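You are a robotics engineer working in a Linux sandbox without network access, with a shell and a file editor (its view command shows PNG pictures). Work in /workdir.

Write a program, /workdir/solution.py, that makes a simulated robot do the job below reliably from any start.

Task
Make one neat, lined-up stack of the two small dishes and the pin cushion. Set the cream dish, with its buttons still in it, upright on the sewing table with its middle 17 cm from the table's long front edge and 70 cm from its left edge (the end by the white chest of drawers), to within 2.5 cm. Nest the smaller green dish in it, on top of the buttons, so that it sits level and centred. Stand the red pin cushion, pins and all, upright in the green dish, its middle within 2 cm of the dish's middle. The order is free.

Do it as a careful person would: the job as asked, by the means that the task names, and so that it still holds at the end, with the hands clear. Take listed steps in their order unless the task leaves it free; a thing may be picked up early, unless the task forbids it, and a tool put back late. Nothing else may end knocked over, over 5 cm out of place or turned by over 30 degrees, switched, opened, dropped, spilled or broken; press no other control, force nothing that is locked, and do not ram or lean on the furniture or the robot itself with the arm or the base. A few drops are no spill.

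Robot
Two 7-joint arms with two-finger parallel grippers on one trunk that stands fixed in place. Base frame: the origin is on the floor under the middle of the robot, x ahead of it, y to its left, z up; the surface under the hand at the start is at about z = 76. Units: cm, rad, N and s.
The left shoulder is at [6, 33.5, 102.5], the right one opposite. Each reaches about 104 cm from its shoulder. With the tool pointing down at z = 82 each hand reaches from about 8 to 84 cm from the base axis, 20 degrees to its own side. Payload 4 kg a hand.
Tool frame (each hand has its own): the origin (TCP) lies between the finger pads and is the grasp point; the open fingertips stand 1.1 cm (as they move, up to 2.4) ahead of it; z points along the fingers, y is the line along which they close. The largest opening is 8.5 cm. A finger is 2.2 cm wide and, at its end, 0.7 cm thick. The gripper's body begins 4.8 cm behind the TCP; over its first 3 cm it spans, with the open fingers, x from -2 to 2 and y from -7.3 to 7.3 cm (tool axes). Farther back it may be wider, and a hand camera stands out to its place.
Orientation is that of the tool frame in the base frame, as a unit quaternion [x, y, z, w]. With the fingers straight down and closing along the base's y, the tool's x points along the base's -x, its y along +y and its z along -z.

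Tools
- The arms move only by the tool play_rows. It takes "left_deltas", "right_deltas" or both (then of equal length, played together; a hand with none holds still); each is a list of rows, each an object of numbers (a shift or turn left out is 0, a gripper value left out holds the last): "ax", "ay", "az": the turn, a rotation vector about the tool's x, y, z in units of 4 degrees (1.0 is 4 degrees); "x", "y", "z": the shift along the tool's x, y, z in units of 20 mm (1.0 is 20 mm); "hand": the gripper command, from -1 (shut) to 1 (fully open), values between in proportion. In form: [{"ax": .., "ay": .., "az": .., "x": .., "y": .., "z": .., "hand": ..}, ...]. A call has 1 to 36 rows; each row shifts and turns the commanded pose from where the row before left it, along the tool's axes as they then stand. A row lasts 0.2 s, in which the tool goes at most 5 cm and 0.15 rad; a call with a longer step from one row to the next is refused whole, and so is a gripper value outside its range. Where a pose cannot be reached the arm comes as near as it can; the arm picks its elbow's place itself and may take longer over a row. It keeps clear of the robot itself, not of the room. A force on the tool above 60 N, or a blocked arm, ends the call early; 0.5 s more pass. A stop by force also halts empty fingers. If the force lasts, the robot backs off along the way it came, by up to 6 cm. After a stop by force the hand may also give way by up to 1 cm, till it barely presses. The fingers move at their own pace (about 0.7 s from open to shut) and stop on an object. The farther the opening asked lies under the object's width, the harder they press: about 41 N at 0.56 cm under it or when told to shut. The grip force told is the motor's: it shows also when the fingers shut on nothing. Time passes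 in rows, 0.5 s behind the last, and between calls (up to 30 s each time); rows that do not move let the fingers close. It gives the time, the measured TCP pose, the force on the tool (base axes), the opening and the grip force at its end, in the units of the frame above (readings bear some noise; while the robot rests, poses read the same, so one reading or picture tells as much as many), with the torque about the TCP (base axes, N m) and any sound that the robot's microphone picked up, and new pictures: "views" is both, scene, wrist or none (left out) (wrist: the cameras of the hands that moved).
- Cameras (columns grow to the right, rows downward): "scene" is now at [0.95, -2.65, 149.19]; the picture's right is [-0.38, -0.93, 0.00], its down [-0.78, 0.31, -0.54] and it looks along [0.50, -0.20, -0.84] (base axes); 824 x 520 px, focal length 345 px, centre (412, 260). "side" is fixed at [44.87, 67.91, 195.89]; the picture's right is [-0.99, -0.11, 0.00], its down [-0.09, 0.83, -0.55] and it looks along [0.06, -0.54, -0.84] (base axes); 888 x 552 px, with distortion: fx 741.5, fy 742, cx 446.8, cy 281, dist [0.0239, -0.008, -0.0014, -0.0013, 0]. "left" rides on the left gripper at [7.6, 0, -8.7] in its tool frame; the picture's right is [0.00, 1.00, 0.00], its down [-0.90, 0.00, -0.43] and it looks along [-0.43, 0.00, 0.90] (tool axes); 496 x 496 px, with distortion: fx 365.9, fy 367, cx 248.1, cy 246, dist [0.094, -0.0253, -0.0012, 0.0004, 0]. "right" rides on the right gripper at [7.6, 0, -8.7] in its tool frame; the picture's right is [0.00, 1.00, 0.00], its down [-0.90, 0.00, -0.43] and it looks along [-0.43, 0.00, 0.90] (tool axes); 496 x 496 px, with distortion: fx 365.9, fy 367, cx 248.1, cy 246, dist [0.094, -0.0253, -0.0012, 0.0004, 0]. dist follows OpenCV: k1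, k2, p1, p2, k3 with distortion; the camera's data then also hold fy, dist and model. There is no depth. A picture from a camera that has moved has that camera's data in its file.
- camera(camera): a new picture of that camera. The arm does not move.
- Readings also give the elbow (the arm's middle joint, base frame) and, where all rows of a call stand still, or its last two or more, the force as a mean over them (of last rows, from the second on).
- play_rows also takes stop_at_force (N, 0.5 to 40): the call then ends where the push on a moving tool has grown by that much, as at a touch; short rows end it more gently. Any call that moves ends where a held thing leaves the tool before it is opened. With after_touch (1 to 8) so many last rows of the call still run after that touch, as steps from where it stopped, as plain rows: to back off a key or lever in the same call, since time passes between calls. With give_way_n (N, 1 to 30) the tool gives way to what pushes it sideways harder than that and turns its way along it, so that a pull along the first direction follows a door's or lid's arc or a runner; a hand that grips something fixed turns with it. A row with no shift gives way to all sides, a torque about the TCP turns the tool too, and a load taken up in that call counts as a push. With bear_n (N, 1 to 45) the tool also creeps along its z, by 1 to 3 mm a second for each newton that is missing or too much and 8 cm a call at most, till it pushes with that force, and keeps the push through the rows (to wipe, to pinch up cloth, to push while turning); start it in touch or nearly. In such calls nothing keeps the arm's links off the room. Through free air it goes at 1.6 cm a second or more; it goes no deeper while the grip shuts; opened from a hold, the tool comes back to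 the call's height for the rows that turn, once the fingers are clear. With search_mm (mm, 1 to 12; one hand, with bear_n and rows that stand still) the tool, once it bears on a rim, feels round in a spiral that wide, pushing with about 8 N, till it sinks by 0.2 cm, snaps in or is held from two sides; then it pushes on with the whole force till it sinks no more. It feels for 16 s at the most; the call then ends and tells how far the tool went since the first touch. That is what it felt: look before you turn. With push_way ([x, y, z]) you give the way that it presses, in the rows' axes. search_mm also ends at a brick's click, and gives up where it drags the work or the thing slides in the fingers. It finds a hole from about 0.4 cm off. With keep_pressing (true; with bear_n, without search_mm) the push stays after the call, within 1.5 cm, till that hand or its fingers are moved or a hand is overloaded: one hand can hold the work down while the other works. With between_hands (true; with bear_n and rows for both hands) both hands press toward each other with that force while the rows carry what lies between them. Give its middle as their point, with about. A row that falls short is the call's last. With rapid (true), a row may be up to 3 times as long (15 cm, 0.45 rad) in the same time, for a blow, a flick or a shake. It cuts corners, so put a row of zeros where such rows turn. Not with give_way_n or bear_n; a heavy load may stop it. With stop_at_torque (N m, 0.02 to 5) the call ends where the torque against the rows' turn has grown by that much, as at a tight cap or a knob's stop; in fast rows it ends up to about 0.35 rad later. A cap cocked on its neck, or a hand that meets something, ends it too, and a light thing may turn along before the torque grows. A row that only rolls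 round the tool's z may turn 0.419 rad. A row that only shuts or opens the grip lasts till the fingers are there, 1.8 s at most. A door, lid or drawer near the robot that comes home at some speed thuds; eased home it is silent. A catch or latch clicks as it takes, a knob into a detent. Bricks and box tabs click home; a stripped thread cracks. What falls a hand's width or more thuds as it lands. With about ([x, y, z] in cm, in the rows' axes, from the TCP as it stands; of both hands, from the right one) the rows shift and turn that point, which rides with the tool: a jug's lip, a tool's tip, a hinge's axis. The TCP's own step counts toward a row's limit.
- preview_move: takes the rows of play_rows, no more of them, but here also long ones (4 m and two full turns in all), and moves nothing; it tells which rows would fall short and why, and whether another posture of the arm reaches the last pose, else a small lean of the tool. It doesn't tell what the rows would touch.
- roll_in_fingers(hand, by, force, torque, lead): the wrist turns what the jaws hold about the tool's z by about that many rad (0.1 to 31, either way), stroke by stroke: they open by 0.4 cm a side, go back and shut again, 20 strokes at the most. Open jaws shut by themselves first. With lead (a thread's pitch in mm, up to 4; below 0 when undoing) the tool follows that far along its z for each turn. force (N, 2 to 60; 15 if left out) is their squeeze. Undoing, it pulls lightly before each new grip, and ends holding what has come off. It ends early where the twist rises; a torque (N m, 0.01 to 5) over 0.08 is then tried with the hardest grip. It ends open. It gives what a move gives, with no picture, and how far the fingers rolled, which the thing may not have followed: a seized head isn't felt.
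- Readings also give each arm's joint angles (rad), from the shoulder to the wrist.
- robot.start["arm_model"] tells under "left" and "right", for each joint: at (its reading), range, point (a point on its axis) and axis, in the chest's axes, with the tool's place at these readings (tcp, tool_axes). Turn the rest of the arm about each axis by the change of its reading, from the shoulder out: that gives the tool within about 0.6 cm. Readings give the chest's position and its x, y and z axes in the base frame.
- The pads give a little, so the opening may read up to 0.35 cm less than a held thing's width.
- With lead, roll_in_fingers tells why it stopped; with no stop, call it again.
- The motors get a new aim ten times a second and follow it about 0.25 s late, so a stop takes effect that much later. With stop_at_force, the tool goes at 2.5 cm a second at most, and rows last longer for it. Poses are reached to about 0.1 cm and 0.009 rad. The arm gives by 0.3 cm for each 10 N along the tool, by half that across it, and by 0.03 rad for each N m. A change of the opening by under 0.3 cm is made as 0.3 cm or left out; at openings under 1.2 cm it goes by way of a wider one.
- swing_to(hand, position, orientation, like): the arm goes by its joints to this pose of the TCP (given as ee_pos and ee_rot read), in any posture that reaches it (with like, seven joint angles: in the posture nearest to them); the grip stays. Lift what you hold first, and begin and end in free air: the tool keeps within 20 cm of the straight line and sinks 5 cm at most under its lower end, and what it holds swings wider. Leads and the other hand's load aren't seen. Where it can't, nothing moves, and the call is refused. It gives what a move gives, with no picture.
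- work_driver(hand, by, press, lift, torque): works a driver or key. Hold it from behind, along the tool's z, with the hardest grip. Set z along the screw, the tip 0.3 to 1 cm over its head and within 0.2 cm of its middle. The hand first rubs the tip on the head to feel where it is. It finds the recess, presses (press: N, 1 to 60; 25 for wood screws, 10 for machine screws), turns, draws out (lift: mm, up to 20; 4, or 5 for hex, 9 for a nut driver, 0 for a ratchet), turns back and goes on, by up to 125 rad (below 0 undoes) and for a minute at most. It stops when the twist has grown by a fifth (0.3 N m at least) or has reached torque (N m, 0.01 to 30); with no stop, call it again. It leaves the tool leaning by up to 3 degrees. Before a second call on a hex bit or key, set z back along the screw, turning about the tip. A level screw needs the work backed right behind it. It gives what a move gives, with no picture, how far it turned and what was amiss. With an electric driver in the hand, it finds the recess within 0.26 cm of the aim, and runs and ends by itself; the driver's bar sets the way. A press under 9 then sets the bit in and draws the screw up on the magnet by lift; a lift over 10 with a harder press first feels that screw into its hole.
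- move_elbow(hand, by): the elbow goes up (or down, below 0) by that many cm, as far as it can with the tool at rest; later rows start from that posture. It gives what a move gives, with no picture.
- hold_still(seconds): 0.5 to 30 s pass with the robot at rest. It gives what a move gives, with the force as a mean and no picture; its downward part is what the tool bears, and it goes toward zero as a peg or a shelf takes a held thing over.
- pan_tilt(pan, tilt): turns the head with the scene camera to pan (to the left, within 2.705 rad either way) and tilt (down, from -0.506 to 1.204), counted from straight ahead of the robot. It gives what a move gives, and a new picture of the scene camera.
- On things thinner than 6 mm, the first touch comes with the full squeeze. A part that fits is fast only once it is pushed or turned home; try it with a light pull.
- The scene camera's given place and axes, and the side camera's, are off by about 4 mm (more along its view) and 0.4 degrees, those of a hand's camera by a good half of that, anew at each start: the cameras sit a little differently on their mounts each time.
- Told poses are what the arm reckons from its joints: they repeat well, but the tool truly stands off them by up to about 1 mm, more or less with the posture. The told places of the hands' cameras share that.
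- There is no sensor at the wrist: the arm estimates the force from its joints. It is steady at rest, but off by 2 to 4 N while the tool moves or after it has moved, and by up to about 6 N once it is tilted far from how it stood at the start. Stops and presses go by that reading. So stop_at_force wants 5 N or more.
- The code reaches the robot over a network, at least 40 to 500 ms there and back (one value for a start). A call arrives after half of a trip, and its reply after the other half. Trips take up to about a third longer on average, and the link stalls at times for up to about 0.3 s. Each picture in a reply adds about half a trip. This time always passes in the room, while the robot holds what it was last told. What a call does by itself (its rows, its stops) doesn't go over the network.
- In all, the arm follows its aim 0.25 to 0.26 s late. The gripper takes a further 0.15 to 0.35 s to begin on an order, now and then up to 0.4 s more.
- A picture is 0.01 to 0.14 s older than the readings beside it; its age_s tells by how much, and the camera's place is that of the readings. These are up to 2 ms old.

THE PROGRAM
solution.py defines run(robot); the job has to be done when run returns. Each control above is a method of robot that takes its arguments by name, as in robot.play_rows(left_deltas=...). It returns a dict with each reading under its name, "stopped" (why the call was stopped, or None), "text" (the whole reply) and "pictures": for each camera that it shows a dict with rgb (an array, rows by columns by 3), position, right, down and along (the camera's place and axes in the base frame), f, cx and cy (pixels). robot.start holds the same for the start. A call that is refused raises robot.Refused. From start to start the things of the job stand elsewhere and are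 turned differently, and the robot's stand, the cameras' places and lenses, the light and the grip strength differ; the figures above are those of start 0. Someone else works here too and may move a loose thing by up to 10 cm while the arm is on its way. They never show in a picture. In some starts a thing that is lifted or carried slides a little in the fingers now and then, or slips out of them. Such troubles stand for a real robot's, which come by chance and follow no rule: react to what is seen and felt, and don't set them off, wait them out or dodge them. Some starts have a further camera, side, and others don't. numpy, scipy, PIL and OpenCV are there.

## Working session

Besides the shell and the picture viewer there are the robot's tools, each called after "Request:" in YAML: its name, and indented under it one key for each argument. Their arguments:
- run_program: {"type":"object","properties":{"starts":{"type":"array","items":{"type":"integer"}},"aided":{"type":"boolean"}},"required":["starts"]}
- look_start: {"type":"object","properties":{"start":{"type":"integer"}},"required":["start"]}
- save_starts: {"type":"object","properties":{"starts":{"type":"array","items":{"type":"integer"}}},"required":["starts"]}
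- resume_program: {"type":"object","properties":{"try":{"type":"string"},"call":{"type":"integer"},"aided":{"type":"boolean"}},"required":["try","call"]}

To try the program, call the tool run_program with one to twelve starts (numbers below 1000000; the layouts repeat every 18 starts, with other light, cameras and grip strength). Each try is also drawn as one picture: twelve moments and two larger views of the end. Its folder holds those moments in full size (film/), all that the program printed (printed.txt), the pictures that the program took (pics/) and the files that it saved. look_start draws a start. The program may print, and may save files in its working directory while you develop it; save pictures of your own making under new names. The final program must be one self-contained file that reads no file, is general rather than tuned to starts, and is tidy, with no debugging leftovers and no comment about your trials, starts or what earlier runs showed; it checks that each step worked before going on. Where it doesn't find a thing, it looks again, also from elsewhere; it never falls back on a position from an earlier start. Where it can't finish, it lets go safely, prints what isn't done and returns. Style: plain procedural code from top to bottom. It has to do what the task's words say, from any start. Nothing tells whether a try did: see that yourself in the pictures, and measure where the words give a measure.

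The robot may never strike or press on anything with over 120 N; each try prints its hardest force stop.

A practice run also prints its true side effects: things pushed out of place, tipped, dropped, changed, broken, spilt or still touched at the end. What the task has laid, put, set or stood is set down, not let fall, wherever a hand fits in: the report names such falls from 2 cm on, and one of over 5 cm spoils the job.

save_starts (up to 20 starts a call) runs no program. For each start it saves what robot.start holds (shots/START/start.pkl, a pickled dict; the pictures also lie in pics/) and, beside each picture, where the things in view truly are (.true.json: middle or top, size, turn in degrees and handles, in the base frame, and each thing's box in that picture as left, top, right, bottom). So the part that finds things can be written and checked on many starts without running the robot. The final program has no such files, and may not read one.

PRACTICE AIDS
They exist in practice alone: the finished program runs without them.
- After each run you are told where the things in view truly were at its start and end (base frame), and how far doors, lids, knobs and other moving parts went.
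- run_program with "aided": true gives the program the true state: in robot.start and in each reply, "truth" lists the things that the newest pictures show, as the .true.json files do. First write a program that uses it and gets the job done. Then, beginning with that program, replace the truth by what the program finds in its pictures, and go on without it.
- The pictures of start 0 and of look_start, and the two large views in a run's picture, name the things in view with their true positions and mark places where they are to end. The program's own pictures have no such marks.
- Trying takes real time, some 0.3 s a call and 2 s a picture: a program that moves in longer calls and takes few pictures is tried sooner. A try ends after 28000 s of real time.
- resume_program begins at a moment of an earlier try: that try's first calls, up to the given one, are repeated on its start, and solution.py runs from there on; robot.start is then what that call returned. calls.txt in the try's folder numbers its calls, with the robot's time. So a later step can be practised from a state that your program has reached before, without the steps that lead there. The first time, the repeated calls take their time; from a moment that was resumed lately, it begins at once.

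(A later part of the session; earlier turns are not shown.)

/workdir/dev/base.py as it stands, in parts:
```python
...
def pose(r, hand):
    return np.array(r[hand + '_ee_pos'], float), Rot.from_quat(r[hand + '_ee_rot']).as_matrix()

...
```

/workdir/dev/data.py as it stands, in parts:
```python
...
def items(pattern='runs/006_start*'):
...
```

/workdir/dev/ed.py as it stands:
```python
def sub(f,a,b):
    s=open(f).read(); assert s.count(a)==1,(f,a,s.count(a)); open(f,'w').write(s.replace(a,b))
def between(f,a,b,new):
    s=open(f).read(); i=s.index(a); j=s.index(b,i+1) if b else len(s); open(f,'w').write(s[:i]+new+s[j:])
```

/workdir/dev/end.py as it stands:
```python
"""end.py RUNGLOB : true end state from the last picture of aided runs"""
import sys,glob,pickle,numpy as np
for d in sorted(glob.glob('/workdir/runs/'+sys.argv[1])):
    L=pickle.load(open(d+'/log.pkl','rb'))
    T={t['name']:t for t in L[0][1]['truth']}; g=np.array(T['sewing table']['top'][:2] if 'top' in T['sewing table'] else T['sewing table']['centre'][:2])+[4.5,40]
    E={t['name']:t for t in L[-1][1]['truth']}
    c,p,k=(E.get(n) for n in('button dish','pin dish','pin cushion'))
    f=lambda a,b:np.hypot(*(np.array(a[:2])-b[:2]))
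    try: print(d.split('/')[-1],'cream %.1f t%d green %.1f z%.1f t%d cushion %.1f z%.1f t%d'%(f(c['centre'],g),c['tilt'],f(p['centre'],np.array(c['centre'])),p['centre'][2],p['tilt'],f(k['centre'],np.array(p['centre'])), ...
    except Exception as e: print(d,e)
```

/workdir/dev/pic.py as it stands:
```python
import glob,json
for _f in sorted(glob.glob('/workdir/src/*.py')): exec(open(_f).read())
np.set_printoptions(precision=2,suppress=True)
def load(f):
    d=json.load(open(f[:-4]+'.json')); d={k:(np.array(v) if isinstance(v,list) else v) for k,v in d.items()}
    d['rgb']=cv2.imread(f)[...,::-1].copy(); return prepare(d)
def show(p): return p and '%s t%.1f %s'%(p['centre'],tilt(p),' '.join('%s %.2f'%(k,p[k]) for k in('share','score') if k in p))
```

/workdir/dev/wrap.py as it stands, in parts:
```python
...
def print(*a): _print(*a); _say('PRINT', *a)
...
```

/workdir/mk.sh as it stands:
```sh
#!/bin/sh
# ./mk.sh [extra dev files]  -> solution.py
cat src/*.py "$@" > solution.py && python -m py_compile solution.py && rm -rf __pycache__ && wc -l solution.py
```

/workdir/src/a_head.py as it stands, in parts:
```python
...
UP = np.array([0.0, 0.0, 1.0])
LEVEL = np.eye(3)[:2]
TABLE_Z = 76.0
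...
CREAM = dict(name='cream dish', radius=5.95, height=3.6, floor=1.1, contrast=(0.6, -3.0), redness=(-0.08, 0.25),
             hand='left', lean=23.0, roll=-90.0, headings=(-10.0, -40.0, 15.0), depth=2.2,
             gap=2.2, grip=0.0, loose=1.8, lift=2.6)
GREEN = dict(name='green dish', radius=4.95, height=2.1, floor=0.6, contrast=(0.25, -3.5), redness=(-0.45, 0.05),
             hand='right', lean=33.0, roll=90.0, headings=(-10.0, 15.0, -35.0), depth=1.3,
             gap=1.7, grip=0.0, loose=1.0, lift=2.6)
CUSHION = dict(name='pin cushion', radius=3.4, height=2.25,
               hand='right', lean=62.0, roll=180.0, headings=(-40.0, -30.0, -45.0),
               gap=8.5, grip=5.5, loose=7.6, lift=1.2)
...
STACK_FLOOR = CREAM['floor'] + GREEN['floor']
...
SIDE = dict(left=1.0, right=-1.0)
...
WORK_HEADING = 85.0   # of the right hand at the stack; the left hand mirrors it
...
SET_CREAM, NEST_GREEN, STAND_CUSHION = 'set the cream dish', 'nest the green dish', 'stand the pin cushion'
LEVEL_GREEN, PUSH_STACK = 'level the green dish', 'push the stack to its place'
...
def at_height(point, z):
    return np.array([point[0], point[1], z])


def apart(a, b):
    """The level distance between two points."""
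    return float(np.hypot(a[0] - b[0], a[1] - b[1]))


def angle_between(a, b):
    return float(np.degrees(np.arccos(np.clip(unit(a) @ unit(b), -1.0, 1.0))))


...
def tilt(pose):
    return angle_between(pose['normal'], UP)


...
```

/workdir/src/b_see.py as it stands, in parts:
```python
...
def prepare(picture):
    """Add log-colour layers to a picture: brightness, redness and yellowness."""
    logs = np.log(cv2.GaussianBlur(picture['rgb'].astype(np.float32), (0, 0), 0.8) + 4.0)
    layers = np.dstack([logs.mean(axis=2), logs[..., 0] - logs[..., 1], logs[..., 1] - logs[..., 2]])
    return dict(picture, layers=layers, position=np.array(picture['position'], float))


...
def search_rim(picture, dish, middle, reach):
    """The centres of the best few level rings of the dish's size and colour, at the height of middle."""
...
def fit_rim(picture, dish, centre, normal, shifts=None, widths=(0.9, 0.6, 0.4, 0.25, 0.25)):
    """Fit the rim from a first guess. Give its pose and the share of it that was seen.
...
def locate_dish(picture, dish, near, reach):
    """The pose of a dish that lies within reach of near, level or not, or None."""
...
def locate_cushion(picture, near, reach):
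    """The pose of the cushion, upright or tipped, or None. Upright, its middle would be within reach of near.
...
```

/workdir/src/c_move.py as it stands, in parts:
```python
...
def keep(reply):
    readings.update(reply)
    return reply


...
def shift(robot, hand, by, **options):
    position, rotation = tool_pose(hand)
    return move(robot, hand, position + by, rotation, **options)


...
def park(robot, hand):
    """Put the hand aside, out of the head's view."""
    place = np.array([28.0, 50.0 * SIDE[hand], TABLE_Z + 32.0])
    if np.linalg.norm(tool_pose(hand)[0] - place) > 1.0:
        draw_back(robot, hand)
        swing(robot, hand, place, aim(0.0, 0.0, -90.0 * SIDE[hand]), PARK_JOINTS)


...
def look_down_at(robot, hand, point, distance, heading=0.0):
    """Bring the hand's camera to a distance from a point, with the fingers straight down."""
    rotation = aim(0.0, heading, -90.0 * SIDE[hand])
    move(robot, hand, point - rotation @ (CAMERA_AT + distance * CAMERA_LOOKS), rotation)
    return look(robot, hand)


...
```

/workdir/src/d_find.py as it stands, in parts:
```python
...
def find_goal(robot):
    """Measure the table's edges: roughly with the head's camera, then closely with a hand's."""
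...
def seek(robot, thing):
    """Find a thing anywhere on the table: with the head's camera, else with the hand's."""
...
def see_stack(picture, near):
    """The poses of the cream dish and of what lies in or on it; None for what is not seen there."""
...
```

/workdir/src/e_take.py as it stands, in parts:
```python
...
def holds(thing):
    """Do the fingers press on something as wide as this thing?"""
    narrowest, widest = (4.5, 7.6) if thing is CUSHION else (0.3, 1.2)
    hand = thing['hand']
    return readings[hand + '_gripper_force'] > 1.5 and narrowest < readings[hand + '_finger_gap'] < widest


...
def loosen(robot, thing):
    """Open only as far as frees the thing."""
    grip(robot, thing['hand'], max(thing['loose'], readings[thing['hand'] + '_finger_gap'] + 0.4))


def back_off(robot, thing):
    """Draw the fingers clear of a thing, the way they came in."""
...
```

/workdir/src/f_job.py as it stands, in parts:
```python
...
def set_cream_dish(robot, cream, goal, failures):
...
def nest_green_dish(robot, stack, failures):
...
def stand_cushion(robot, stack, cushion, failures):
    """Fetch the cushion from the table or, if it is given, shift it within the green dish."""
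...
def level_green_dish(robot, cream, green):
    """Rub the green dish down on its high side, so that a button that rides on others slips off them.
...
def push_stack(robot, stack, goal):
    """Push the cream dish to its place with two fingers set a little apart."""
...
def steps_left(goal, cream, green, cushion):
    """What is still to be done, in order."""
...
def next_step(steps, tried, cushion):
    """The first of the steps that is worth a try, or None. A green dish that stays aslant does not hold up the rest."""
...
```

View /workdir/v/s44.png

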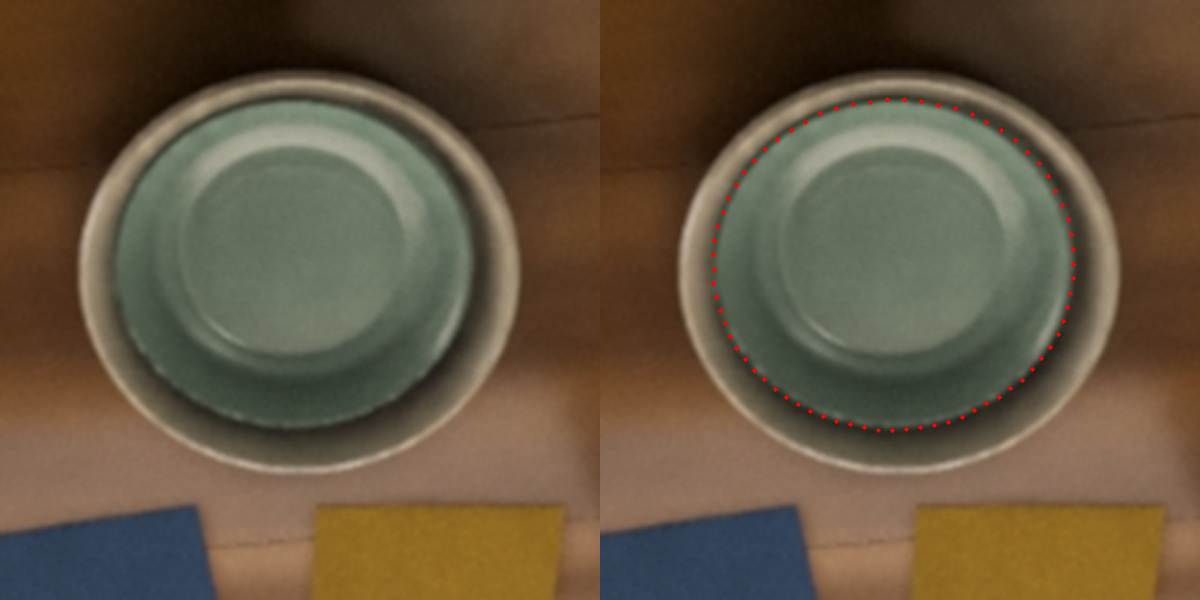

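```bash
cd /workdir; cat > dev/mksurv.py <<'E'
"""collect survey pictures -> dev/surveys.pkl : (name, picture dict, near, truth or None)"""
exec(open('/workdir/dev/pic.py').read())
import pickle,os
out=[]
for d in sorted(glob.glob('runs/0*_start*')):
    n=int(d[5:8])
    if n<9: continue
    if os.path.exists(d+'/log.pkl'):
        for tag,r in pickle.load(open(d+'/log.pkl','rb'))[1:]:
            if 'survey' not in tag or 'right' not in r['pictures'] or 'truth' not in r: continue
            T={t['name']:t for t in r['truth']}
            if 'button dish' not in T or T['button dish']['centre'][0]>55: continue
            out.append((d[5:]+':'+tag.split()[0],r['pictures']['right'],at_height(T['button dish']['centre'],79.6),{k:T.get(k) for k in('button dish','pin dish','pin cushion')}))
    else:
        for f in sorted(glob.glob(d+'/pics/*_right.json')):
            j=json.load(open(f))
            if abs(j['along'][2]+.903)<.01 and j['position'][2]>105 and abs(j['right'][2])<.02:
                p=load(f[:-5]+'.png'); p.pop('layers'); near=p['position']+p['along']*(79.6-p['position'][2])/p['along'][2]
                out.append((d[5:]+':'+os.path.basename(f)[:3],p,near,None))
pickle.dump(out,open('dev/surveys.pkl','wb')); print(len(out))
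E
python dev/mksurv.py
cat > dev/t_surv.py <<'E'
exec(open('/workdir/dev/pic.py').read())
import pickle
rows=[]
for name,p,near,T in pickle.load(open('dev/surveys.pkl','rb')):
    p=prepare(p); cream=locate_dish(p,CREAM,near,12.)
    if cream is None: continue
    seat = cream['centre'] + (CREAM['floor'] + GREEN['height'] - CREAM['height']) * cream['normal']
    k=locate_cushion(p, at_height(seat, TABLE_Z + STACK_FLOOR + CUSHION['height']), 0.0)
    g=fit_rim(p, GREEN, seat, cream['normal'], LEVEL, widths=(0.6, 0.35, 0.25))
    f=fit_rim(p, GREEN, g['centre'], cream['normal'], widths=(0.35, 0.25, 0.25))
    if T:
        t=T['pin dish']; st='none' if not t or apart(t['centre'],near)>5 else 'nested' if apart(t['centre'],near)<1 and t['tilt']<8 else 'odd'
    else: st='?'
    rows.append((st,k is not None,name,cream['share'],g['share'],f['share'],f['centre'][2]-cream['centre'][2],angle_between(f['normal'],cream['normal']),apart(f['centre'],cream['centre']),k['score'] if k else 0))
pickle.dump(rows,open('dev/surv_rows.pkl','wb'))
for st in('none','nested','odd','?'):
  for c in(False,True):
    R=[r for r in rows if r[0]==st and r[1]==c]
    if st=='?' and not c:
        groups=[('lo',[r for r in R if r[5]<.7]),('hi',[r for r in R if r[5]>=.7])]
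    else: groups=[('',R)]
    for nm,R in groups:
      if R:
        A=np.array([r[3:] for r in R]); print(st,nm,'cushion',c,len(R),'cols: cream, level, free, dz, angle, off, cush');print('   min',A.min(0),'\n   med',np.median(A,0),'\n   max',A.max(0))
E
time python dev/t_surv.py
```

```text
383
none  cushion False 92 cols: cream, level, free, dz, angle, off, cush
   min [ 0.86  0.14  0.42 -0.25  1.17  1.19  0.  ] 
   med [ 1.    0.32  0.57  2.56 17.57  2.14  0.  ] 
   max [ 1.    0.46  0.67  4.44 28.31  2.36  0.  ]
nested  cushion False 96 cols: cream, level, free, dz, angle, off, cush
   min [ 0.96  0.85  0.99 -0.76  0.02  0.02  0.  ] 
   med [ 1.    1.    1.   -0.63  0.65  0.17  0.  ] 
   max [ 1.    1.    1.   -0.32  4.31  0.39  0.  ]
nested  cushion True 65 cols: cream, level, free, dz, angle, off, cush
   min [ 0.81  0.68  0.72 -1.12  0.11  0.04  0.29] 
   med [ 0.93  0.83  0.83 -0.61  1.08  0.19  0.42] 
   max [ 1.    0.93  0.93 -0.02  6.24  0.52  0.51]
odd  cushion False 1 cols: cream, level, free, dz, angle, off, cush
   min [ 0.69  0.35  0.57  2.74 15.38  2.1   0.  ] 
   med [ 0.69  0.35  0.57  2.74 15.38  2.1   0.  ] 
   max [ 0.69  0.35  0.57  2.74 15.38  2.1   0.  ]
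? lo cushion False 25 cols: cream, level, free, dz, angle, off, cush
   min [1.   0.19 0.47 0.78 3.6  1.31 0.  ] 
   med [ 1.    0.29  0.54  2.61 17.88  2.19  0.  ] 
   max [ 1.    0.44  0.65  4.52 20.75  2.27  0.  ]
? hi cushion False 28 cols: cream, level, free, dz, angle, off, cush
   min [ 0.88  0.72  0.86 -0.81  0.05  0.01  0.  ] 
   med [ 1.    1.    1.   -0.65  0.41  0.19  0.  ] 
   max [ 1.    1.    1.   -0.32  4.18  0.35  0.  ]
?  cushion True 23 cols: cream, level, free, dz, angle, off, cush
   min [ 0.88  0.76  0.79 -0.72  0.11  0.02  0.35] 
   med [ 0.94  0.88  0.9  -0.6   0.83  0.18  0.43] 
   max [ 1.    0.93  0.96 -0.51  1.46  0.36  0.49]
real	1m42.302s
user	1m36.659s
sys	0m1.140s
```

```bash
cd /workdir; cat > dev/t44b.py <<'E'
exec(open('/workdir/dev/pic.py').read())
import pickle
p=load('runs/027_start44/pics/134_right.png'); near=np.array([38,5,79.6])
cream=locate_dish(p,CREAM,near,12.)
seat = cream['centre'] + (CREAM['floor'] + GREEN['height'] - CREAM['height']) * cream['normal']
for dz in (1.0,0.5,0):
    cs=search_rim(p,GREEN,seat+dz*UP,6.); print(dz,cs[:3])
    for c in cs[:2]:
        s=fit_rim(p,GREEN,c,UP,LEVEL,widths=(.9,.5)); print('  ',show(fit_rim(p,GREEN,s['centre'],UP,widths=(.5,.35,.25,.25))),'|',show(fit_rim(p,GREEN,c,UP)))
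R={r[2]:r for r in pickle.load(open('dev/surv_rows.pkl','rb'))}
cnt={}
for name,p,near,T in pickle.load(open('dev/surveys.pkl','rb')):
    r=R.get(name)
    if not r or r[1] or int(name[:3])<21: continue
    kind='nested' if r[5]>.7 else r[0] if r[0]=='odd' else 'none'
    p=prepare(p); cream=locate_dish(p,CREAM,near,12.)
    seat = cream['centre'] -.4 * cream['normal']
    for dz in (1.0,0.0):
        g=locate_dish(p,GREEN,seat+dz*UP,6.)
        ok=g is not None and apart(g['centre'],seat)<5
        cnt.setdefault((kind,dz),[]).append(ok)
        if kind=='odd' or (kind=='none' and ok) or (kind=='nested' and ok and (tilt(g)>5 or apart(g['centre'],seat)>.6)): print(name,kind,dz,show(g),T and (T['pin dish']['centre'],T['pin dish']['tilt']))
print({k:(sum(v),len(v)) for k,v in cnt.items()})
E
time python dev/t44b.py
```

```text
1.0 [[37.18  5.14 80.38]
 [32.18 10.39 80.38]
 [48.93 -1.36 80.38]]
   [36.9   4.98 80.22] t8.6 share 0.69 | [36.84  4.96 80.46] t7.7 share 0.72
   [ 26.45  11.54 102.99] t84.2 share 0.00 | [31.58 11.49 78.03] t33.3 share 0.12
0.5 [[37.43  5.14 79.88]
 [32.18 10.64 79.88]
 [46.68 -2.86 79.88]]
   [36.9   4.98 80.22] t8.6 share 0.72 | [36.87  4.97 80.36] t8.2 share 0.72
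   [31.93 12.59 81.29] t33.6 share 0.15 | [29.25  9.86 88.9 ] t58.3 share 0.00
0 [[37.68  5.14 79.38]
 [48.93 -2.86 79.38]
 [48.93  0.39 79.38]]
   [37.81  5.25 79.04] t1.2 share 1.00 | [36.89  4.98 80.27] t8.3 share 0.74
   [50.91 -3.41 78.43] t1.0 share 0.24 | [51.93 -3.8  76.81] t8.3 share 0.24
021_start29:91 nested 1.0 [41.85  0.53 80.71] t10.2 share 0.69 ([42.9, -0.2, 78.2], 0)
023_start0:92 odd 1.0 [40.46 -4.07 81.67] t1.1 share 1.00 ([40.6, -4.1, 80.8], 0)
023_start0:92 odd 0.0 [40.47 -4.07 81.64] t1.2 share 0.99 ([40.6, -4.1, 80.8], 0)
023_start0:101 nested 1.0 [36.69  0.26 81.03] t9.6 share 0.72 ([37.9, 0.6, 78.2], 0)
024_start39:110 nested 1.0 [46.17 -5.65 81.24] t9.2 share 0.74 None
027_start48:108 nested 1.0 [42.09 -4.54 81.91] t16.2 share 0.74 None
027_start52:111 nested 1.0 [41.76 -0.1  78.92] t11.7 share 0.71 None
{('none', 1.0): (0, 57), ('none', 0.0): (0, 57), ('nested', 1.0): (31, 39), ('nested', 0.0): (39, 39), ('odd', 1.0): (1, 1), ('odd', 0.0): (1, 1)}
real	1m55.405s
user	1m50.567s
sys	0m0.411s
```

```bash
cd /workdir; cat > dev/t47.py <<'E'
exec(open('/workdir/dev/pic.py').read())
import os
near=np.array([81,19,79.6]); T=[]
for f in sorted(glob.glob('runs/027_start47/pics/*_left.png'))[4:24]:
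    p=load(f)
    if p['position'][0]<40: print(os.path.basename(f),p['position']); continue
    c=locate_dish(p,CREAM,near,12.)
    if c: near=at_height(c['centre'],79.6)
    print(os.path.basename(f),p['position'],show(c))
    im=cv2.resize(p['rgb'][...,::-1],(256,256)); cv2.putText(im,os.path.basename(f)[:3],(4,18),0,.6,(255,255,255),2); T.append(im)
T=T[:15]; T+=[T[0]*0]*(-len(T)%5)
cv2.imwrite('v/s47.png',np.vstack([np.hstack(T[i:i+5]) for i in range(0,len(T),5)]))
E
python dev/t47.py
```

```text
014_left.png [ 33.33  -2.57 108.56]
025_left.png [ 62.49  15.63 106.35] [80.68 19.07 79.87] t1.3 share 1.00
028_left.png [66.34 13.86 96.99] [80.69 19.   79.81] t0.5 share 0.99
030_left.png [68.8  13.41 90.92] [80.73 18.97 79.78] t0.3 share 0.89
032_left.png [70.25 13.1  87.85] None
035_left.png [70.27 13.1  87.98] None
037_left.png [70.27 13.17 90.48] None
039_left.png [62.91 12.37 90.62] None
042_left.png [56.04 11.77 91.12] None
063_left.png [ 49.57   8.48 106.07] [67.55 12.59 80.4 ] t8.9 share 1.00
066_left.png [50.64  7.25 95.24] [67.44 12.57 80.39] t8.1 share 0.97
068_left.png [54.07  7.05 90.  ] [67.61 12.56 80.28] t8.6 share 0.89
088_left.png [ 27.65  -1.46 117.65]
092_left.png [ 45.69  18.07 104.5 ] [67.63 12.7  80.24] t9.6 share 0.92
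094_left.png [49.87 15.52 94.87] [67.55 12.67 80.29] t8.4 share 0.86
097_left.png [53.14 13.58 89.7 ] [67.64 12.65 80.21] t8.6 share 0.76
099_left.png [54.47 12.9  86.64] None
101_left.png [54.48 12.9  86.69] None
103_left.png [54.53 12.91 89.29] None
106_left.png [49.44 10.67 90.33] None
```

View /workdir/v/s47.png

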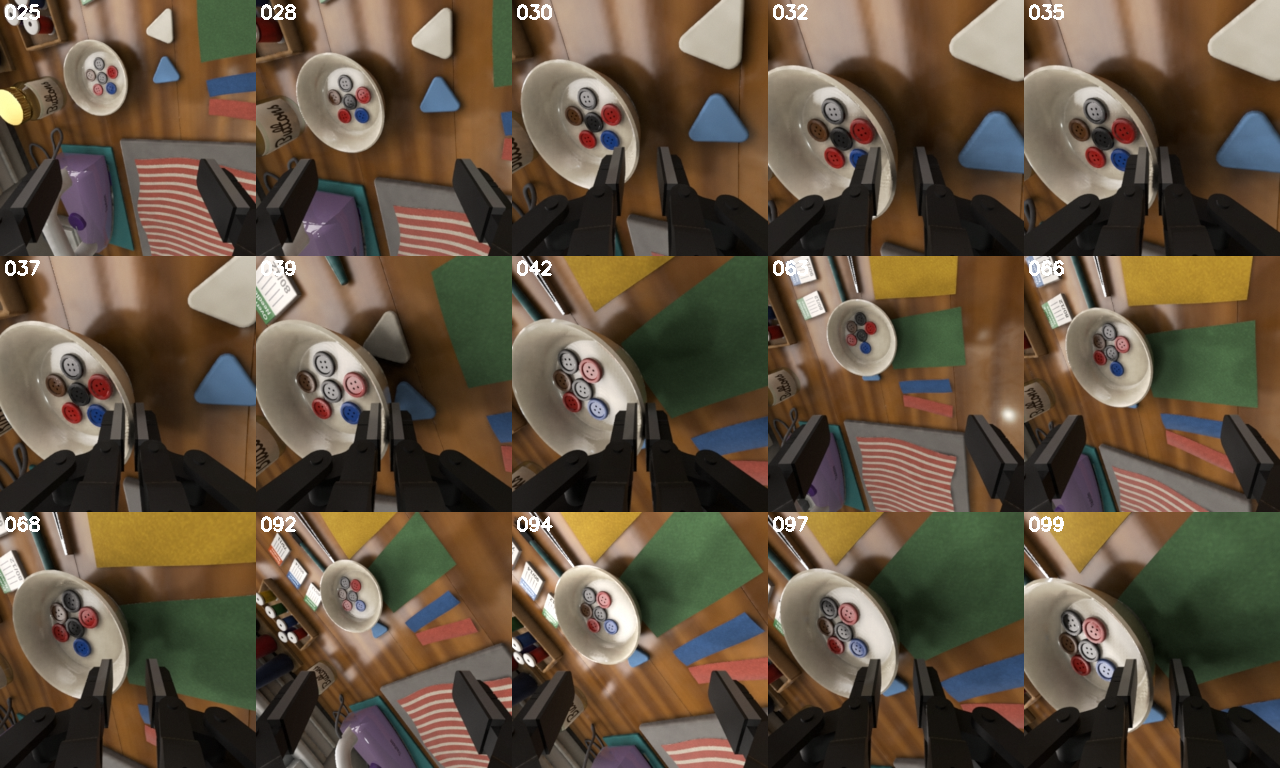

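```bash
cd /workdir; python - <<'E'
exec(open('dev/ed.py').read())
between('src/d_find.py',"def see_stack",None,'''def see_stack(picture, near):
    """The poses of the cream dish and of what lies in or on it; None for what is not seen there."""
    cream = locate_dish(picture, CREAM, near, 12.0)
    if cream is None:
        return None, None, None
    seat = cream['centre'] + (CREAM['floor'] + GREEN['height'] - CREAM['height']) * cream['normal']
    cushion = locate_cushion(picture, at_height(seat, TABLE_Z + STACK_FLOOR + CUSHION['height']), 0.0)
    seated = fit_rim(picture, GREEN, seat, cream['normal'], LEVEL, widths=(0.6, 0.35, 0.25))
    green = fit_rim(picture, GREEN, seated['centre'], cream['normal'], widths=(0.35, 0.25, 0.25))
    if seated['share'] < 0.55 or green['share'] < (0.8 if cushion is None else 0.55):
        green = locate_dish(picture, GREEN, seat, 6.0)
    green, cushion = (pose if pose and apart(pose['centre'], seat) < 5.0 else None for pose in (green, cushion))
    return cream, green or locate_leaning(picture, cream), cushion


def survey(robot, goal, expected):
    """Look from above at the place for the stack, and again from elsewhere if fewer things show than expected.

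    If the cream dish is not there, find it.
    """
    near, sights = at_height(goal, TABLE_Z + CREAM['height']), []
    for distance, heading in ((30.0, WORK_HEADING), (34.0, WORK_HEADING - 45.0), (34.0, WORK_HEADING - 90.0)):
        stack = see_stack(look_down_at(robot, 'right', near, distance, heading), near)
        park(robot, 'right')
        if stack[0] is not None:
            sights.append(stack)
            if all(stack[:expected]) or len(sights) == 2:
                break
        else:
            cream = seek(robot, CREAM)
            near = cream['centre']
            if apart(near, goal) > 14.0:
                return cream, None, None
    if not sights:
        raise RuntimeError('the cream dish cannot be made out')
    return min(sights, key=lambda stack: stack.count(None))
''')
between('src/f_job.py',"def try_step",None,'''def clear_hands(robot):
    """Set down whatever a hand still holds, and put both hands aside."""
    try:
        for thing in (CREAM, GREEN, CUSHION):
            if holds(thing):
                shift(robot, thing['hand'], -6.0 * UP, step=0.3, touch=7.0)
                loosen(robot, thing)
                back_off(robot, thing)
        for hand in SIDE:
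            park(robot, hand)
    except robot.Refused as reason:
        print('The hands stay where they are: %s' % reason)


def try_step(robot, step, failures, goal, cream, green, cushion):
    try:
        if step == SET_CREAM:
            set_cream_dish(robot, cream, goal, failures)
        elif step == NEST_GREEN:
            nest_green_dish(robot, cream['centre'], failures)
        elif step == STAND_CUSHION:
            stand_cushion(robot, green['centre'], cushion, failures)
        elif step == LEVEL_GREEN:
            level_green_dish(robot, cream, green)
        else:
            push_stack(robot, cream['centre'], goal)
    except (RuntimeError, robot.Refused) as reason:
        print('A try to %s failed: %s.' % (step, reason))
        clear_hands(robot)


def run(robot):
    """Look at the stack, make one try at the next step, and look again, till all is in place."""
    keep(robot.start)
    steps, tried = [SET_CREAM, NEST_GREEN, STAND_CUSHION], []
    try:
        for hand in SIDE:
            park(robot, hand)
        goal = find_goal(robot)
        while True:
            cream, green, cushion = survey(robot, goal, 1 + (NEST_GREEN in tried) + (STAND_CUSHION in tried))
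            steps = steps_left(goal, cream, green, cushion)
            step = next_step(steps, tried, cushion)
            if step is None:
                break
            try_step(robot, step, tried.count(step), goal, cream, green, cushion)
            tried.append(step)
    except (RuntimeError, robot.Refused) as reason:
        print('Stopping: %s.' % reason)
        clear_hands(robot)
    if steps:
        print('Not done: %s.' % ', '.join(steps))
    else:
        print('Done. Off their places: the cream dish %.1f cm, the green dish %.1f cm, the pin cushion %.1f cm.'
              % (apart(cream['centre'], goal), apart(green['centre'], cream['centre']),
                 apart(cushion['centre'], green['centre'])))
''')
E
cat > dev/t_surv2.py <<'E'
exec(open('/workdir/dev/pic.py').read())
import pickle,collections
locate_leaning=lambda *a: None
R={r[2]:r for r in pickle.load(open('dev/surv_rows.pkl','rb'))}; C=collections.Counter()
for name,p,near,T in pickle.load(open('dev/surveys.pkl','rb')):
    r=R.get(name)
    if not r: continue
    kind=r[0] if r[0]!='?' else 'nested' if r[5]>.7 else 'none'
    if kind=='none' and int(name[:3])<21: continue
    c,g,k=see_stack(prepare(p),near); s=steps_left(c['centre'],c,g,k)
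    C[kind,r[1],tuple(x.split()[0] for x in s)]+=1
    if kind=='nested' and (LEVEL_GREEN in s or NEST_GREEN in s or (r[1] and s)): print(name,show(c),'|',show(g),'|',show(k),T and T['pin dish']['tilt'])
for x in C.items(): print(x)
E
awk 'length>120' src/*.py; time python dev/t_surv2.py; cat dev/mkfault.py | head -50
```

```text
012_start5:140 [48.64  0.45 79.55] t1.1 share 0.92 | [49.16  0.38 78.43] t4.4 share 0.74 | [48.75  1.8  80.4 ] t36.0 score 0.47 0
013_start5:139 [48.61  0.86 79.61] t1.0 share 0.96 | [48.77  0.85 78.94] t0.9 share 0.82 | [48.12  1.36 80.4 ] t36.0 score 0.51 0
016_start0:140 [37.56 -0.11 79.77] t0.5 share 0.86 | [37.58 -0.31 79.07] t1.8 share 0.74 | [39.16 -1.36 80.4 ] t36.0 score 0.41 0
017_start4:115 [37.87 -0.17 79.86] t0.6 share 1.00 | [37.82 -0.16 79.54] t3.9 share 1.00 | None 4
017_start4:155 [37.87 -0.18 79.84] t0.8 share 1.00 | [37.81 -0.18 79.51] t3.8 share 1.00 | None 4
017_start4:189 [37.88 -0.17 79.84] t0.9 share 1.00 | [37.84 -0.17 79.51] t3.8 share 1.00 | None 4
019_start4:144 [37.89 -0.17 79.82] t0.8 share 1.00 | [37.84 -0.17 79.5 ] t3.5 share 1.00 | None None
019_start4:151 [37.89 -0.14 79.82] t0.8 share 0.88 | [37.9  -0.02 79.36] t3.9 share 0.86 | None None
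020_start4:13 [37.87 -0.14 79.86] t0.7 share 1.00 | [37.85 -0.15 79.49] t3.8 share 1.00 | None 4
023_start6:143 [48.2  -5.42 79.9 ] t0.7 share 0.81 | [48.34 -5.53 79.29] t1.4 share 0.76 | [49.95 -5.17 80.4 ] t36.0 score 0.32 0
023_start6:154 [48.22 -5.43 79.89] t0.8 share 0.82 | [48.36 -5.54 79.23] t1.8 share 0.75 | [49.97 -5.17 80.4 ] t36.0 score 0.32 0
023_start6:166 [48.23 -5.42 79.91] t0.7 share 0.83 | [48.37 -5.54 79.26] t1.6 share 0.75 | [49.98 -5.16 80.4 ] t36.0 score 0.32 0
023_start6:177 [48.23 -5.42 79.91] t1.1 share 0.83 | [48.34 -5.53 79.32] t1.0 share 0.74 | [49.98 -5.17 80.4 ] t36.0 score 0.32 0
023_start6:188 [48.2  -5.44 79.92] t0.9 share 0.83 | [48.34 -5.56 79.28] t1.8 share 0.76 | [49.95 -5.18 80.4 ] t36.0 score 0.32 0
023_start6:199 [48.21 -5.42 79.89] t0.8 share 0.81 | [48.38 -5.53 79.19] t1.5 share 0.75 | [49.96 -5.16 80.4 ] t36.0 score 0.32 0
023_start6:210 [48.25 -5.43 79.87] t0.9 share 0.82 | [48.37 -5.55 79.27] t1.4 share 0.76 | [49.95 -5.17 80.4 ] t36.0 score 0.32 0
023_start6:221 [48.22 -5.42 79.91] t0.8 share 0.82 | [48.35 -5.54 79.28] t0.8 share 0.74 | [49.97 -5.16 80.4 ] t36.0 score 0.32 0
023_start6:233 [48.22 -5.43 79.92] t0.9 share 0.83 | [48.36 -5.54 79.25] t1.6 share 0.75 | [49.97 -5.17 80.4 ] t36.0 score 0.32 0
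023_start6:244 [48.21 -5.43 79.9 ] t0.9 share 0.83 | [48.33 -5.55 79.3 ] t0.5 share 0.76 | [49.97 -5.18 80.4 ] t36.0 score 0.32 0
(('nested', False, ('stand',)), 118)
(('nested', True, ()), 75)
(('nested', True, ('stand',)), 13)
(('nested', False, ('level', 'stand')), 6)
(('none', False, ('nest', 'stand')), 57)
(('odd', False, ('level', 'nest', 'stand')), 1)
"""mkfault.py 'dict start->[faults]' -> dev/fault.py ; fault=(kind,thing,dist)"""
import sys,pickle
F=eval(sys.argv[1]); K={tuple(pickle.load(open('/workdir/shots/%d/start.pkl'%s,'rb'))['right_ee_pos']):f for s,f in F.items()}
open('/workdir/dev/fault.py','w').write('''

_K=%r
_F=[]
_sh, _fg, _sl, _bos, _run2 = still_held, find_goal, steps_left, bring_over_stack, run
_G={}
def find_goal(robot):
    _G['goal']=_fg(robot); return _G['goal']
def still_held(robot, thing, grasp, play):
    d=apart(in_base(thing['hand'],grasp)['centre'],_G['goal'])
    for f in _F:
        if f[0] in ('drop','slid') and thing['name'].split()[-2 if thing is not CUSHION else -1]==f[1] and d<f[2] and holds(thing):
            _F.remove(f); print('FAULT',f,'at %%.1f'%%d)
            if f[0]=='slid': return False
            g=readings[thing['hand']+'_finger_gap']
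            grip(robot,thing['hand'],7.6 if thing is CUSHION else g+.8); keep(robot.hold_still(seconds=0.5)); grip(robot,thing['hand'],thing["grip"])
            break
    return _sh(robot,thing,grasp,play)
def steps_left(goal,cream,green,cushion):
    for f in _F:
        if f[0]=='goal' and (green if f[1]=='green' else cushion) is not None:
            _F.remove(f); print('FAULT',f); goal+=np.array(f[2]); break
    return _sl(goal,cream,green,cushion)
def bring_over_stack(robot,thing,grasp,stack,seen):
    for f in _F:
        if f[0]=='off' and f[1] in thing['name']:
            _F.remove(f); print('FAULT',f); stack=stack+np.array(f[2]); break
    return _bos(robot,thing,grasp,stack,seen)
def run(robot):
    k=min(_K,key=lambda k:np.linalg.norm(np.subtract(k,robot.start['right_ee_pos']))); _F.extend(_K[k]); _run2(robot)
''' % K)
real	1m34.736s
user	1m32.406s
sys	0m1.002s
```

```bash
cd /workdir; cat > dev/blind.py <<'E'


_ss, _sv, _ch, _B = see_stack, survey, choose_heading, dict(first=False, n={})
def survey(robot, goal, expected):
    _B['first'] = True
    return _sv(robot, goal, expected)
def see_stack(picture, near):
    s = _ss(picture, near)
    if _B['first']:
        _B['first'] = False
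        return s[0], None, None
    return s
def choose_heading(thing, pose, wanted, stack=None, rough=False):
    if not rough and _tb.extract_stack()[-2].name.startswith('close_in'):
        n = _B['n'][thing['name']] = _B['n'].get(thing['name'], 0) + 1
        if n == (3 if thing is CUSHION else 2) and thing is not CREAM: raise RuntimeError('injected')
    return _ch(thing, pose, wanted, stack, rough)
E
./mk.sh dev/wrap.py dev/blind.py
```

```text
1205 solution.py
```

Request:
run_program:
  starts: [44,38,32]
  aided: true

```text
start 44: the program ran to its end; ended at 352 s after 207 calls; force stops 0; side effects: none; picture: runs/028_start44/film.png
truly, at the start (base frame, cm): button dish middle [76.0, 24.0, 77.8], turned -90.0 degrees; sewing table top [33.5, -35.0, 76.0], turned -90.0 degrees; pin dish middle [67.9, -11.1, 77.1], turned 69.0 degrees; pin cushion middle [81.4, -18.5, 78.3], turned -90.0 degrees; fabric offcut middle [54.5, 27.2, 76.1], its own corners [[49.7, 28.2, 76.1], [50.1, 25.8, 76.1], [59.3, 26.3, 76.1], [58.8, 28.8, 76.1]], 100% lying open; jersey swatch middle [54.0, 19.4, 76.0], its own corners [[47.5, 23.5, 76.0], [47.9, 15.0, 76.0], [60.4, 15.3, 76.0], [60.0, 23.8, 76.0]], 100% lying open; fabric offcut middle [54.4, 31.1, 76.1], its own corners [[50.0, 33.3, 76.1], [49.8, 30.8, 76.1], [58.8, 29.0, 76.1], [59.0, 31.5, 76.1]], 100% lying open; tailors chalk middle [65.3, 24.6, 76.3], turned -60.0 degrees; foot pressure dial middle [75.8, -24.3, 101.8], turned to -0.0 degrees (shut -60.0, open 60.0); tailors chalk middle [65.3, 18.5, 76.3], turned -90.0 degrees; woven swatch middle [54.5, 8.4, 76.1], its own corners [[48.6, 13.3, 76.1], [47.9, 4.9, 76.1], [60.3, 3.5, 76.1], [61.0, 11.9, 76.1]], 100% lying open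; woven swatch middle [54.0, -3.1, 76.1], its own corners [[47.4, 0.9, 76.1], [48.0, -7.6, 76.1], [60.5, -7.0, 76.1], [59.9, 1.4, 76.1]], 100% lying open; red tension dial middle [69.0, -42.2, 102.6], turned to -0.0 degrees (shut -60.0, open 60.0); tweezers middle [63.8, 3.0, 76.4], turned -90.0 degrees; button middle [73.8, 23.3, 76.9], turned 110.0 degrees; pink thread middle [76.7, -34.5, 107.5]
truly, at the end (base frame, cm): button dish middle [38.1, 5.2, 77.8], turned -167.0 degrees; sewing table top [33.5, -35.0, 76.0], turned -90.0 degrees; pin dish middle [38.0, 5.4, 78.2], turned 168.0 degrees; pin cushion middle [38.0, 6.0, 80.0], turned 37.0 degrees; blue tension dial middle [69.0, -50.1, 102.6], turned to -0.0 degrees (shut -60.0, open 60.0); pedal middle [54.2, -65.0, 79.7], turned to -0.0 degrees (shut 0.0, open 12.0); yellow tension dial middle [69.0, -47.5, 102.6], turned to -0.0 degrees (shut -60.0, open 60.0); green tension dial middle [69.0, -44.9, 102.6], turned to -0.0 degrees (shut -60.0, open 60.0); red tension dial middle [69.0, -42.2, 102.6], turned to -0.0 degrees (shut -60.0, open 60.0); foot control middle [54.2, -65.0, 76.9], turned -90.0 degrees; front cover middle [61.7, -48.0, 78.6], turned to 90.0 degrees (shut 0.0, open 90.0)
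truly, parts that move: foot pressure dial turns from -60 (shut) to 60 (open) degrees: -0 at the start, -0 to -0 on the way, -0 at the end; red tension dial turns from -60 (shut) to 60 (open) degrees: -0 at the start, -0 to -0 on the way, -0 at the end; green tension dial turns from -60 (shut) to 60 (open) degrees: -0 at the start, -0 to -0 on the way, -0 at the end; presser foot slides from -1 (shut) to 5 (open) mm: -0 at the start, -0 to -0 on the way, -0 at the end; tweezer leg turns from 0 (shut) to 5 (open) degrees: -0 at the start, -0 to -0 on the way, -0 at the end; yellow tension dial turns from -60 (shut) to 60 (open) degrees: -0 at the start, -0 to -0 on the way, -0 at the end; blue tension dial turns from -60 (shut) to 60 (open) degrees: -0 at the start, -0 to -0 on the way, -0 at the end; pedal turns from 0 (shut) to 12 (open) degrees: -0 at the start, -0 to -0 on the way, -0 at the end
A try to nest the green dish failed: injected.
The green dish has slid in the fingers; putting it down to take it anew.
A try to stand the pin cushion failed: injected.
Done. Off their places: the cream dish 0.3 cm, the green dish 0.1 cm, the pin cushion 0.4 cm.

start 38: the program ran to its end; ended at 313 s after 184 calls; force stops 0; side effects: none; picture: runs/028_start38/film.png
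truly, at the start (base frame, cm): button dish middle [86.0, 14.0, 77.8], turned -90.0 degrees; sewing table top [43.5, -45.0, 76.0], turned -90.0 degrees; pin dish middle [78.3, -20.8, 77.1], turned 97.0 degrees; pin cushion middle [91.4, -28.5, 78.3], turned -90.0 degrees; needle air button middle [79.6, -39.0, 98.3], slid to -0.0 (shut 0.0, open 0.3); woven swatch middle [64.0, -13.1, 76.1], its own corners [[57.4, -9.1, 76.1], [58.0, -17.6, 76.1], [70.5, -17.0, 76.1], [69.9, -8.6, 76.1]], 100% lying open; foot pressure dial middle [85.8, -34.3, 101.8], turned to -0.0 degrees (shut -60.0, open 60.0); woven swatch middle [64.5, -1.6, 76.1], its own corners [[58.6, 3.3, 76.1], [57.9, -5.1, 76.1], [70.3, -6.5, 76.1], [71.0, 1.9, 76.1]], 100% lying open; red tension dial middle [79.0, -52.2, 102.6], turned to -0.0 degrees (shut -60.0, open 60.0); tweezer leg middle [73.2, -6.2, 76.4], turned to -0.0 degrees (shut 0.0, open 5.0); tweezers middle [73.8, -7.0, 76.4], turned -90.0 degrees; pink thread middle [86.7, -44.5, 107.5]; feed dog middle [82.0, -43.5, 86.9], slid to 0.0 (shut -0.3, open 0.3); green tension dial middle [79.0, -54.9, 102.6], turned to -0.0 degrees (shut -60.0, open 60.0); presser foot middle [83.8, -43.6, 88.7], slid to -0.0 (shut -0.1, open 0.5)
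truly, at the end (base frame, cm): button dish middle [48.4, -4.7, 77.8], turned -169.0 degrees; sewing table top [43.5, -45.0, 76.0], turned -90.0 degrees; pin dish middle [48.7, -4.8, 78.2], turned -167.0 degrees; pin cushion middle [48.8, -4.7, 80.0], turned 38.0 degrees
truly, parts that move: needle air button slides from 0 (shut) to 3 (open) mm: -0 at the start, -0 to -0 on the way, -0 at the end; foot pressure dial turns from -60 (shut) to 60 (open) degrees: -0 at the start, -0 to -0 on the way, -0 at the end; red tension dial turns from -60 (shut) to 60 (open) degrees: -0 at the start, -0 to -0 on the way, -0 at the end; tweezer leg turns from 0 (shut) to 5 (open) degrees: -0 at the start, -0 to -0 on the way, -0 at the end; feed dog slides from -3 (shut) to 3 (open) mm: 0 at the start, 0 to 0 on the way, 0 at the end; green tension dial turns from -60 (shut) to 60 (open) degrees: -0 at the start, -0 to -0 on the way, -0 at the end; presser foot slides from -1 (shut) to 5 (open) mm: -0 at the start, -0 to -0 on the way, -0 at the end
A try to nest the green dish failed: injected.
A try to stand the pin cushion failed: injected.
Done. Off their places: the cream dish 0.9 cm, the green dish 0.3 cm, the pin cushion 0.4 cm.

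start 32: the program ran to its end; ended at 420 s after 210 calls; force stops 0; side effects: none; picture: runs/028_start32/film.png
truly, at the start (base frame, cm): button dish middle [76.0, 14.0, 77.8], turned -90.0 degrees; sewing table top [33.5, -45.0, 76.0], turned -90.0 degrees; pin dish middle [70.7, -20.5, 77.1], turned 94.0 degrees; pin cushion middle [81.4, -28.5, 78.3], turned -90.0 degrees; needle air button middle [69.6, -39.0, 98.3], slid to -0.0 (shut 0.0, open 0.3); foot pressure dial middle [75.8, -34.3, 101.8], turned to -0.0 degrees (shut -60.0, open 60.0); needle bar middle [72.1, -43.8, 92.7], slid to 0.0 (shut 0.0, open 2.5); woven swatch middle [54.0, -13.1, 76.1], its own corners [[47.4, -9.1, 76.1], [48.0, -17.6, 76.1], [60.5, -17.0, 76.1], [59.9, -8.6, 76.1]], 100% lying open; red tension dial middle [69.0, -52.2, 102.6], turned to -0.0 degrees (shut -60.0, open 60.0); feed dog middle [72.0, -43.5, 86.9], slid to 0.0 (shut -0.3, open 0.3); pink thread middle [76.7, -44.5, 107.5]; presser foot middle [73.8, -43.6, 88.7], slid to -0.0 (shut -0.1, open 0.5); green tension dial middle [69.0, -54.9, 102.6], turned to -0.0 degrees (shut -60.0, open 60.0); striped fabric middle [61.7, 43.6, 77.3], its own corners [[49.3, 58.1, 77.3], [49.7, 30.7, 77.5], [72.4, 29.9, 77.3], [72.1, 57.3, 77.3]], 100% lying open; wool pressing mat top [61.5, 44.0, 77.2], turned -90.0 degrees; yellow tension dial middle [69.0, -57.5, 102.6], turned to -0.0 degrees (shut -60.0, open 60.0)
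truly, at the end (base frame, cm): button dish middle [37.9, -4.4, 77.8], turned 165.0 degrees; sewing table top [33.5, -45.0, 76.0], turned -90.0 degrees; pin dish middle [37.6, -4.4, 78.2], turned -171.0 degrees; pin cushion middle [37.4, -4.4, 80.0], turned 38.0 degrees; red tension dial middle [69.0, -52.2, 102.6], turned to -0.0 degrees (shut -60.0, open 60.0); green tension dial middle [69.0, -54.9, 102.6], turned to -0.0 degrees (shut -60.0, open 60.0); yellow tension dial middle [69.0, -57.5, 102.6], turned to -0.0 degrees (shut -60.0, open 60.0); blue tension dial middle [69.0, -60.1, 102.6], turned to -0.0 degrees (shut -60.0, open 60.0); needle air button middle [69.6, -39.0, 98.3], slid to -0.0 (shut 0.0, open 0.3)
truly, parts that move: needle air button slides from 0 (shut) to 3 (open) mm: -0 at the start, -0 to -0 on the way, -0 at the end; foot pressure dial turns from -60 (shut) to 60 (open) degrees: -0 at the start, -0 to -0 on the way, -0 at the end; needle bar slides from 0 (shut) to 25 (open) mm: 0 at the start, 0 to 0 on the way, 0 at the end; red tension dial turns from -60 (shut) to 60 (open) degrees: -0 at the start, -0 to -0 on the way, -0 at the end; feed dog slides from -3 (shut) to 3 (open) mm: 0 at the start, 0 to 0 on the way, 0 at the end; presser foot slides from -1 (shut) to 5 (open) mm: -0 at the start, -0 to -0 on the way, -0 at the end; green tension dial turns from -60 (shut) to 60 (open) degrees: -0 at the start, -0 to -0 on the way, -0 at the end; yellow tension dial turns from -60 (shut) to 60 (open) degrees: -0 at the start, -0 to -0 on the way, -0 at the end
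The cream dish has slid in the fingers; putting it down to take it anew.
A try to nest the green dish failed: injected.
A try to stand the pin cushion failed: injected.
Done. Off their places: the cream dish 0.7 cm, the green dish 0.2 cm, the pin cushion 0.3 cm.
```

```bash
cd /workdir; python dev/end.py '028_*'; for s in 44 38 32; do echo == $s; grep "see_stack\|NOT ARR\|REFUSED" runs/028_start$s/trace.txt | sed 's/centre=//g; s/normal=//g' | tail -7 | cut -c1-200; done; ./mk.sh; grep -c "truth\|open(\|pickle\|injected" solution.py
```

```text
028_start32 cream 0.6 t0 green 0.3 z78.2 t0 cushion 0.2 z80.0 t0
028_start38 cream 0.5 t0 green 0.3 z78.2 t0 cushion 0.1 z80.0 t0
028_start44 cream 0.2 t0 green 0.2 z78.2 t0 cushion 0.6 z80.0 t0
== 44
      see_stack -> ({[37.88 5.25 79.86] [-0.01 0.00 1.00] share=1.00}, None, None)
      see_stack -> ({[37.85 5.30 79.77] [-0.01 -0.01 1.00] share=1.00}, {[37.99 5.47 79.03] [-0.01 -0.01 1.00] share=1.00}, None)
      see_stack -> ({[37.89 5.42 79.84] [-0.01 0.01 1.00] share=1.00}, {[38.00 5.47 79.06] [0.01 -0.01 1.00] share=1.00}, None)
      see_stack -> ({[37.84 5.31 79.76] [-0.01 -0.01 1.00] share=1.00}, {[37.96 5.48 79.07] [-0.01 -0.01 1.00] share=1.00}, None)
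      see_stack -> ({[37.87 5.43 79.83] [-0.01 0.01 1.00] share=1.00}, {[38.00 5.46 79.01] [-0.00 -0.00 1.00] share=1.00}, None)
      see_stack -> ({[37.83 5.30 79.83] [-0.01 -0.01 1.00] share=0.94}, {[37.84 5.49 79.21] [-0.01 0.01 1.00] share=0.90}, {[37.98 6.20 79.95] [0.00 0.00 1.00] score=0.43})
      see_stack -> ({[37.86 5.44 79.82] [-0.01 0.01 1.00] share=0.97}, {[37.95 5.53 79.08] [0.02 0.01 1.00] share=0.83}, {[37.97 5.94 79.95] [0.00 0.00 1.00] score=0.45})
== 38
      see_stack -> ({[48.37 -4.89 79.98] [-0.01 0.00 1.00] share=1.00}, None, None)
      see_stack -> ({[48.19 -4.65 79.93] [-0.01 -0.00 1.00] share=1.00}, {[48.43 -4.54 79.31] [-0.00 -0.01 1.00] share=1.00}, None)
      see_stack -> ({[48.33 -4.52 79.96] [-0.01 -0.00 1.00] share=1.00}, {[48.66 -4.52 79.08] [-0.00 0.02 1.00] share=1.00}, None)
      see_stack -> ({[48.13 -4.65 79.90] [-0.00 -0.01 1.00] share=1.00}, {[48.36 -4.52 79.30] [-0.00 -0.01 1.00] share=1.00}, None)
      see_stack -> ({[48.36 -4.49 80.00] [-0.01 0.00 1.00] share=1.00}, {[48.68 -4.49 79.17] [0.00 0.02 1.00] share=1.00}, None)
      see_stack -> ({[48.16 -4.67 79.95] [-0.00 -0.01 1.00] share=0.90}, {[48.43 -4.69 79.36] [0.00 -0.02 1.00] share=0.86}, {[48.91 -4.51 79.95] [0.00 0.00 1.00] score=0.47})
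      see_stack -> ({[48.39 -4.49 79.94] [-0.01 0.01 1.00] share=0.93}, {[48.67 -4.56 79.32] [-0.00 -0.02 1.00] share=0.83}, {[48.99 -4.75 79.95] [0.00 0.00 1.00] score=0.49})
== 32
      see_stack -> ({[37.71 -4.50 80.07] [-0.01 0.00 1.00] share=1.00}, None, None)
      see_stack -> ({[37.56 -4.53 80.02] [-0.00 -0.01 1.00] share=1.00}, {[37.55 -4.47 79.38] [0.00 -0.00 1.00] share=1.00}, None)
      see_stack -> ({[37.71 -4.21 80.04] [-0.01 0.00 1.00] share=1.00}, {[37.74 -4.24 79.32] [0.02 -0.00 1.00] share=1.00}, None)
      see_stack -> ({[37.55 -4.55 80.05] [-0.00 -0.01 1.00] share=1.00}, {[37.53 -4.50 79.47] [0.01 -0.00 1.00] share=1.00}, None)
      see_stack -> ({[37.72 -4.24 80.03] [-0.01 0.01 1.00] share=1.00}, {[37.74 -4.29 79.21] [0.00 0.01 1.00] share=1.00}, None)
      see_stack -> ({[37.53 -4.51 80.07] [-0.00 -0.01 1.00] share=0.97}, {[37.34 -4.44 79.45] [-0.00 -0.00 1.00] share=0.88}, {[37.38 -4.36 79.95] [0.00 0.00 1.00] score=0.46})
      see_stack -> ({[37.69 -4.24 80.05] [-0.01 0.00 1.00] share=0.97}, {[37.52 -4.23 79.35] [-0.00 0.00 1.00] share=0.85}, {[37.34 -4.49 79.95] [0.00 0.00 1.00] score=0.48})
1142 solution.py
0
```

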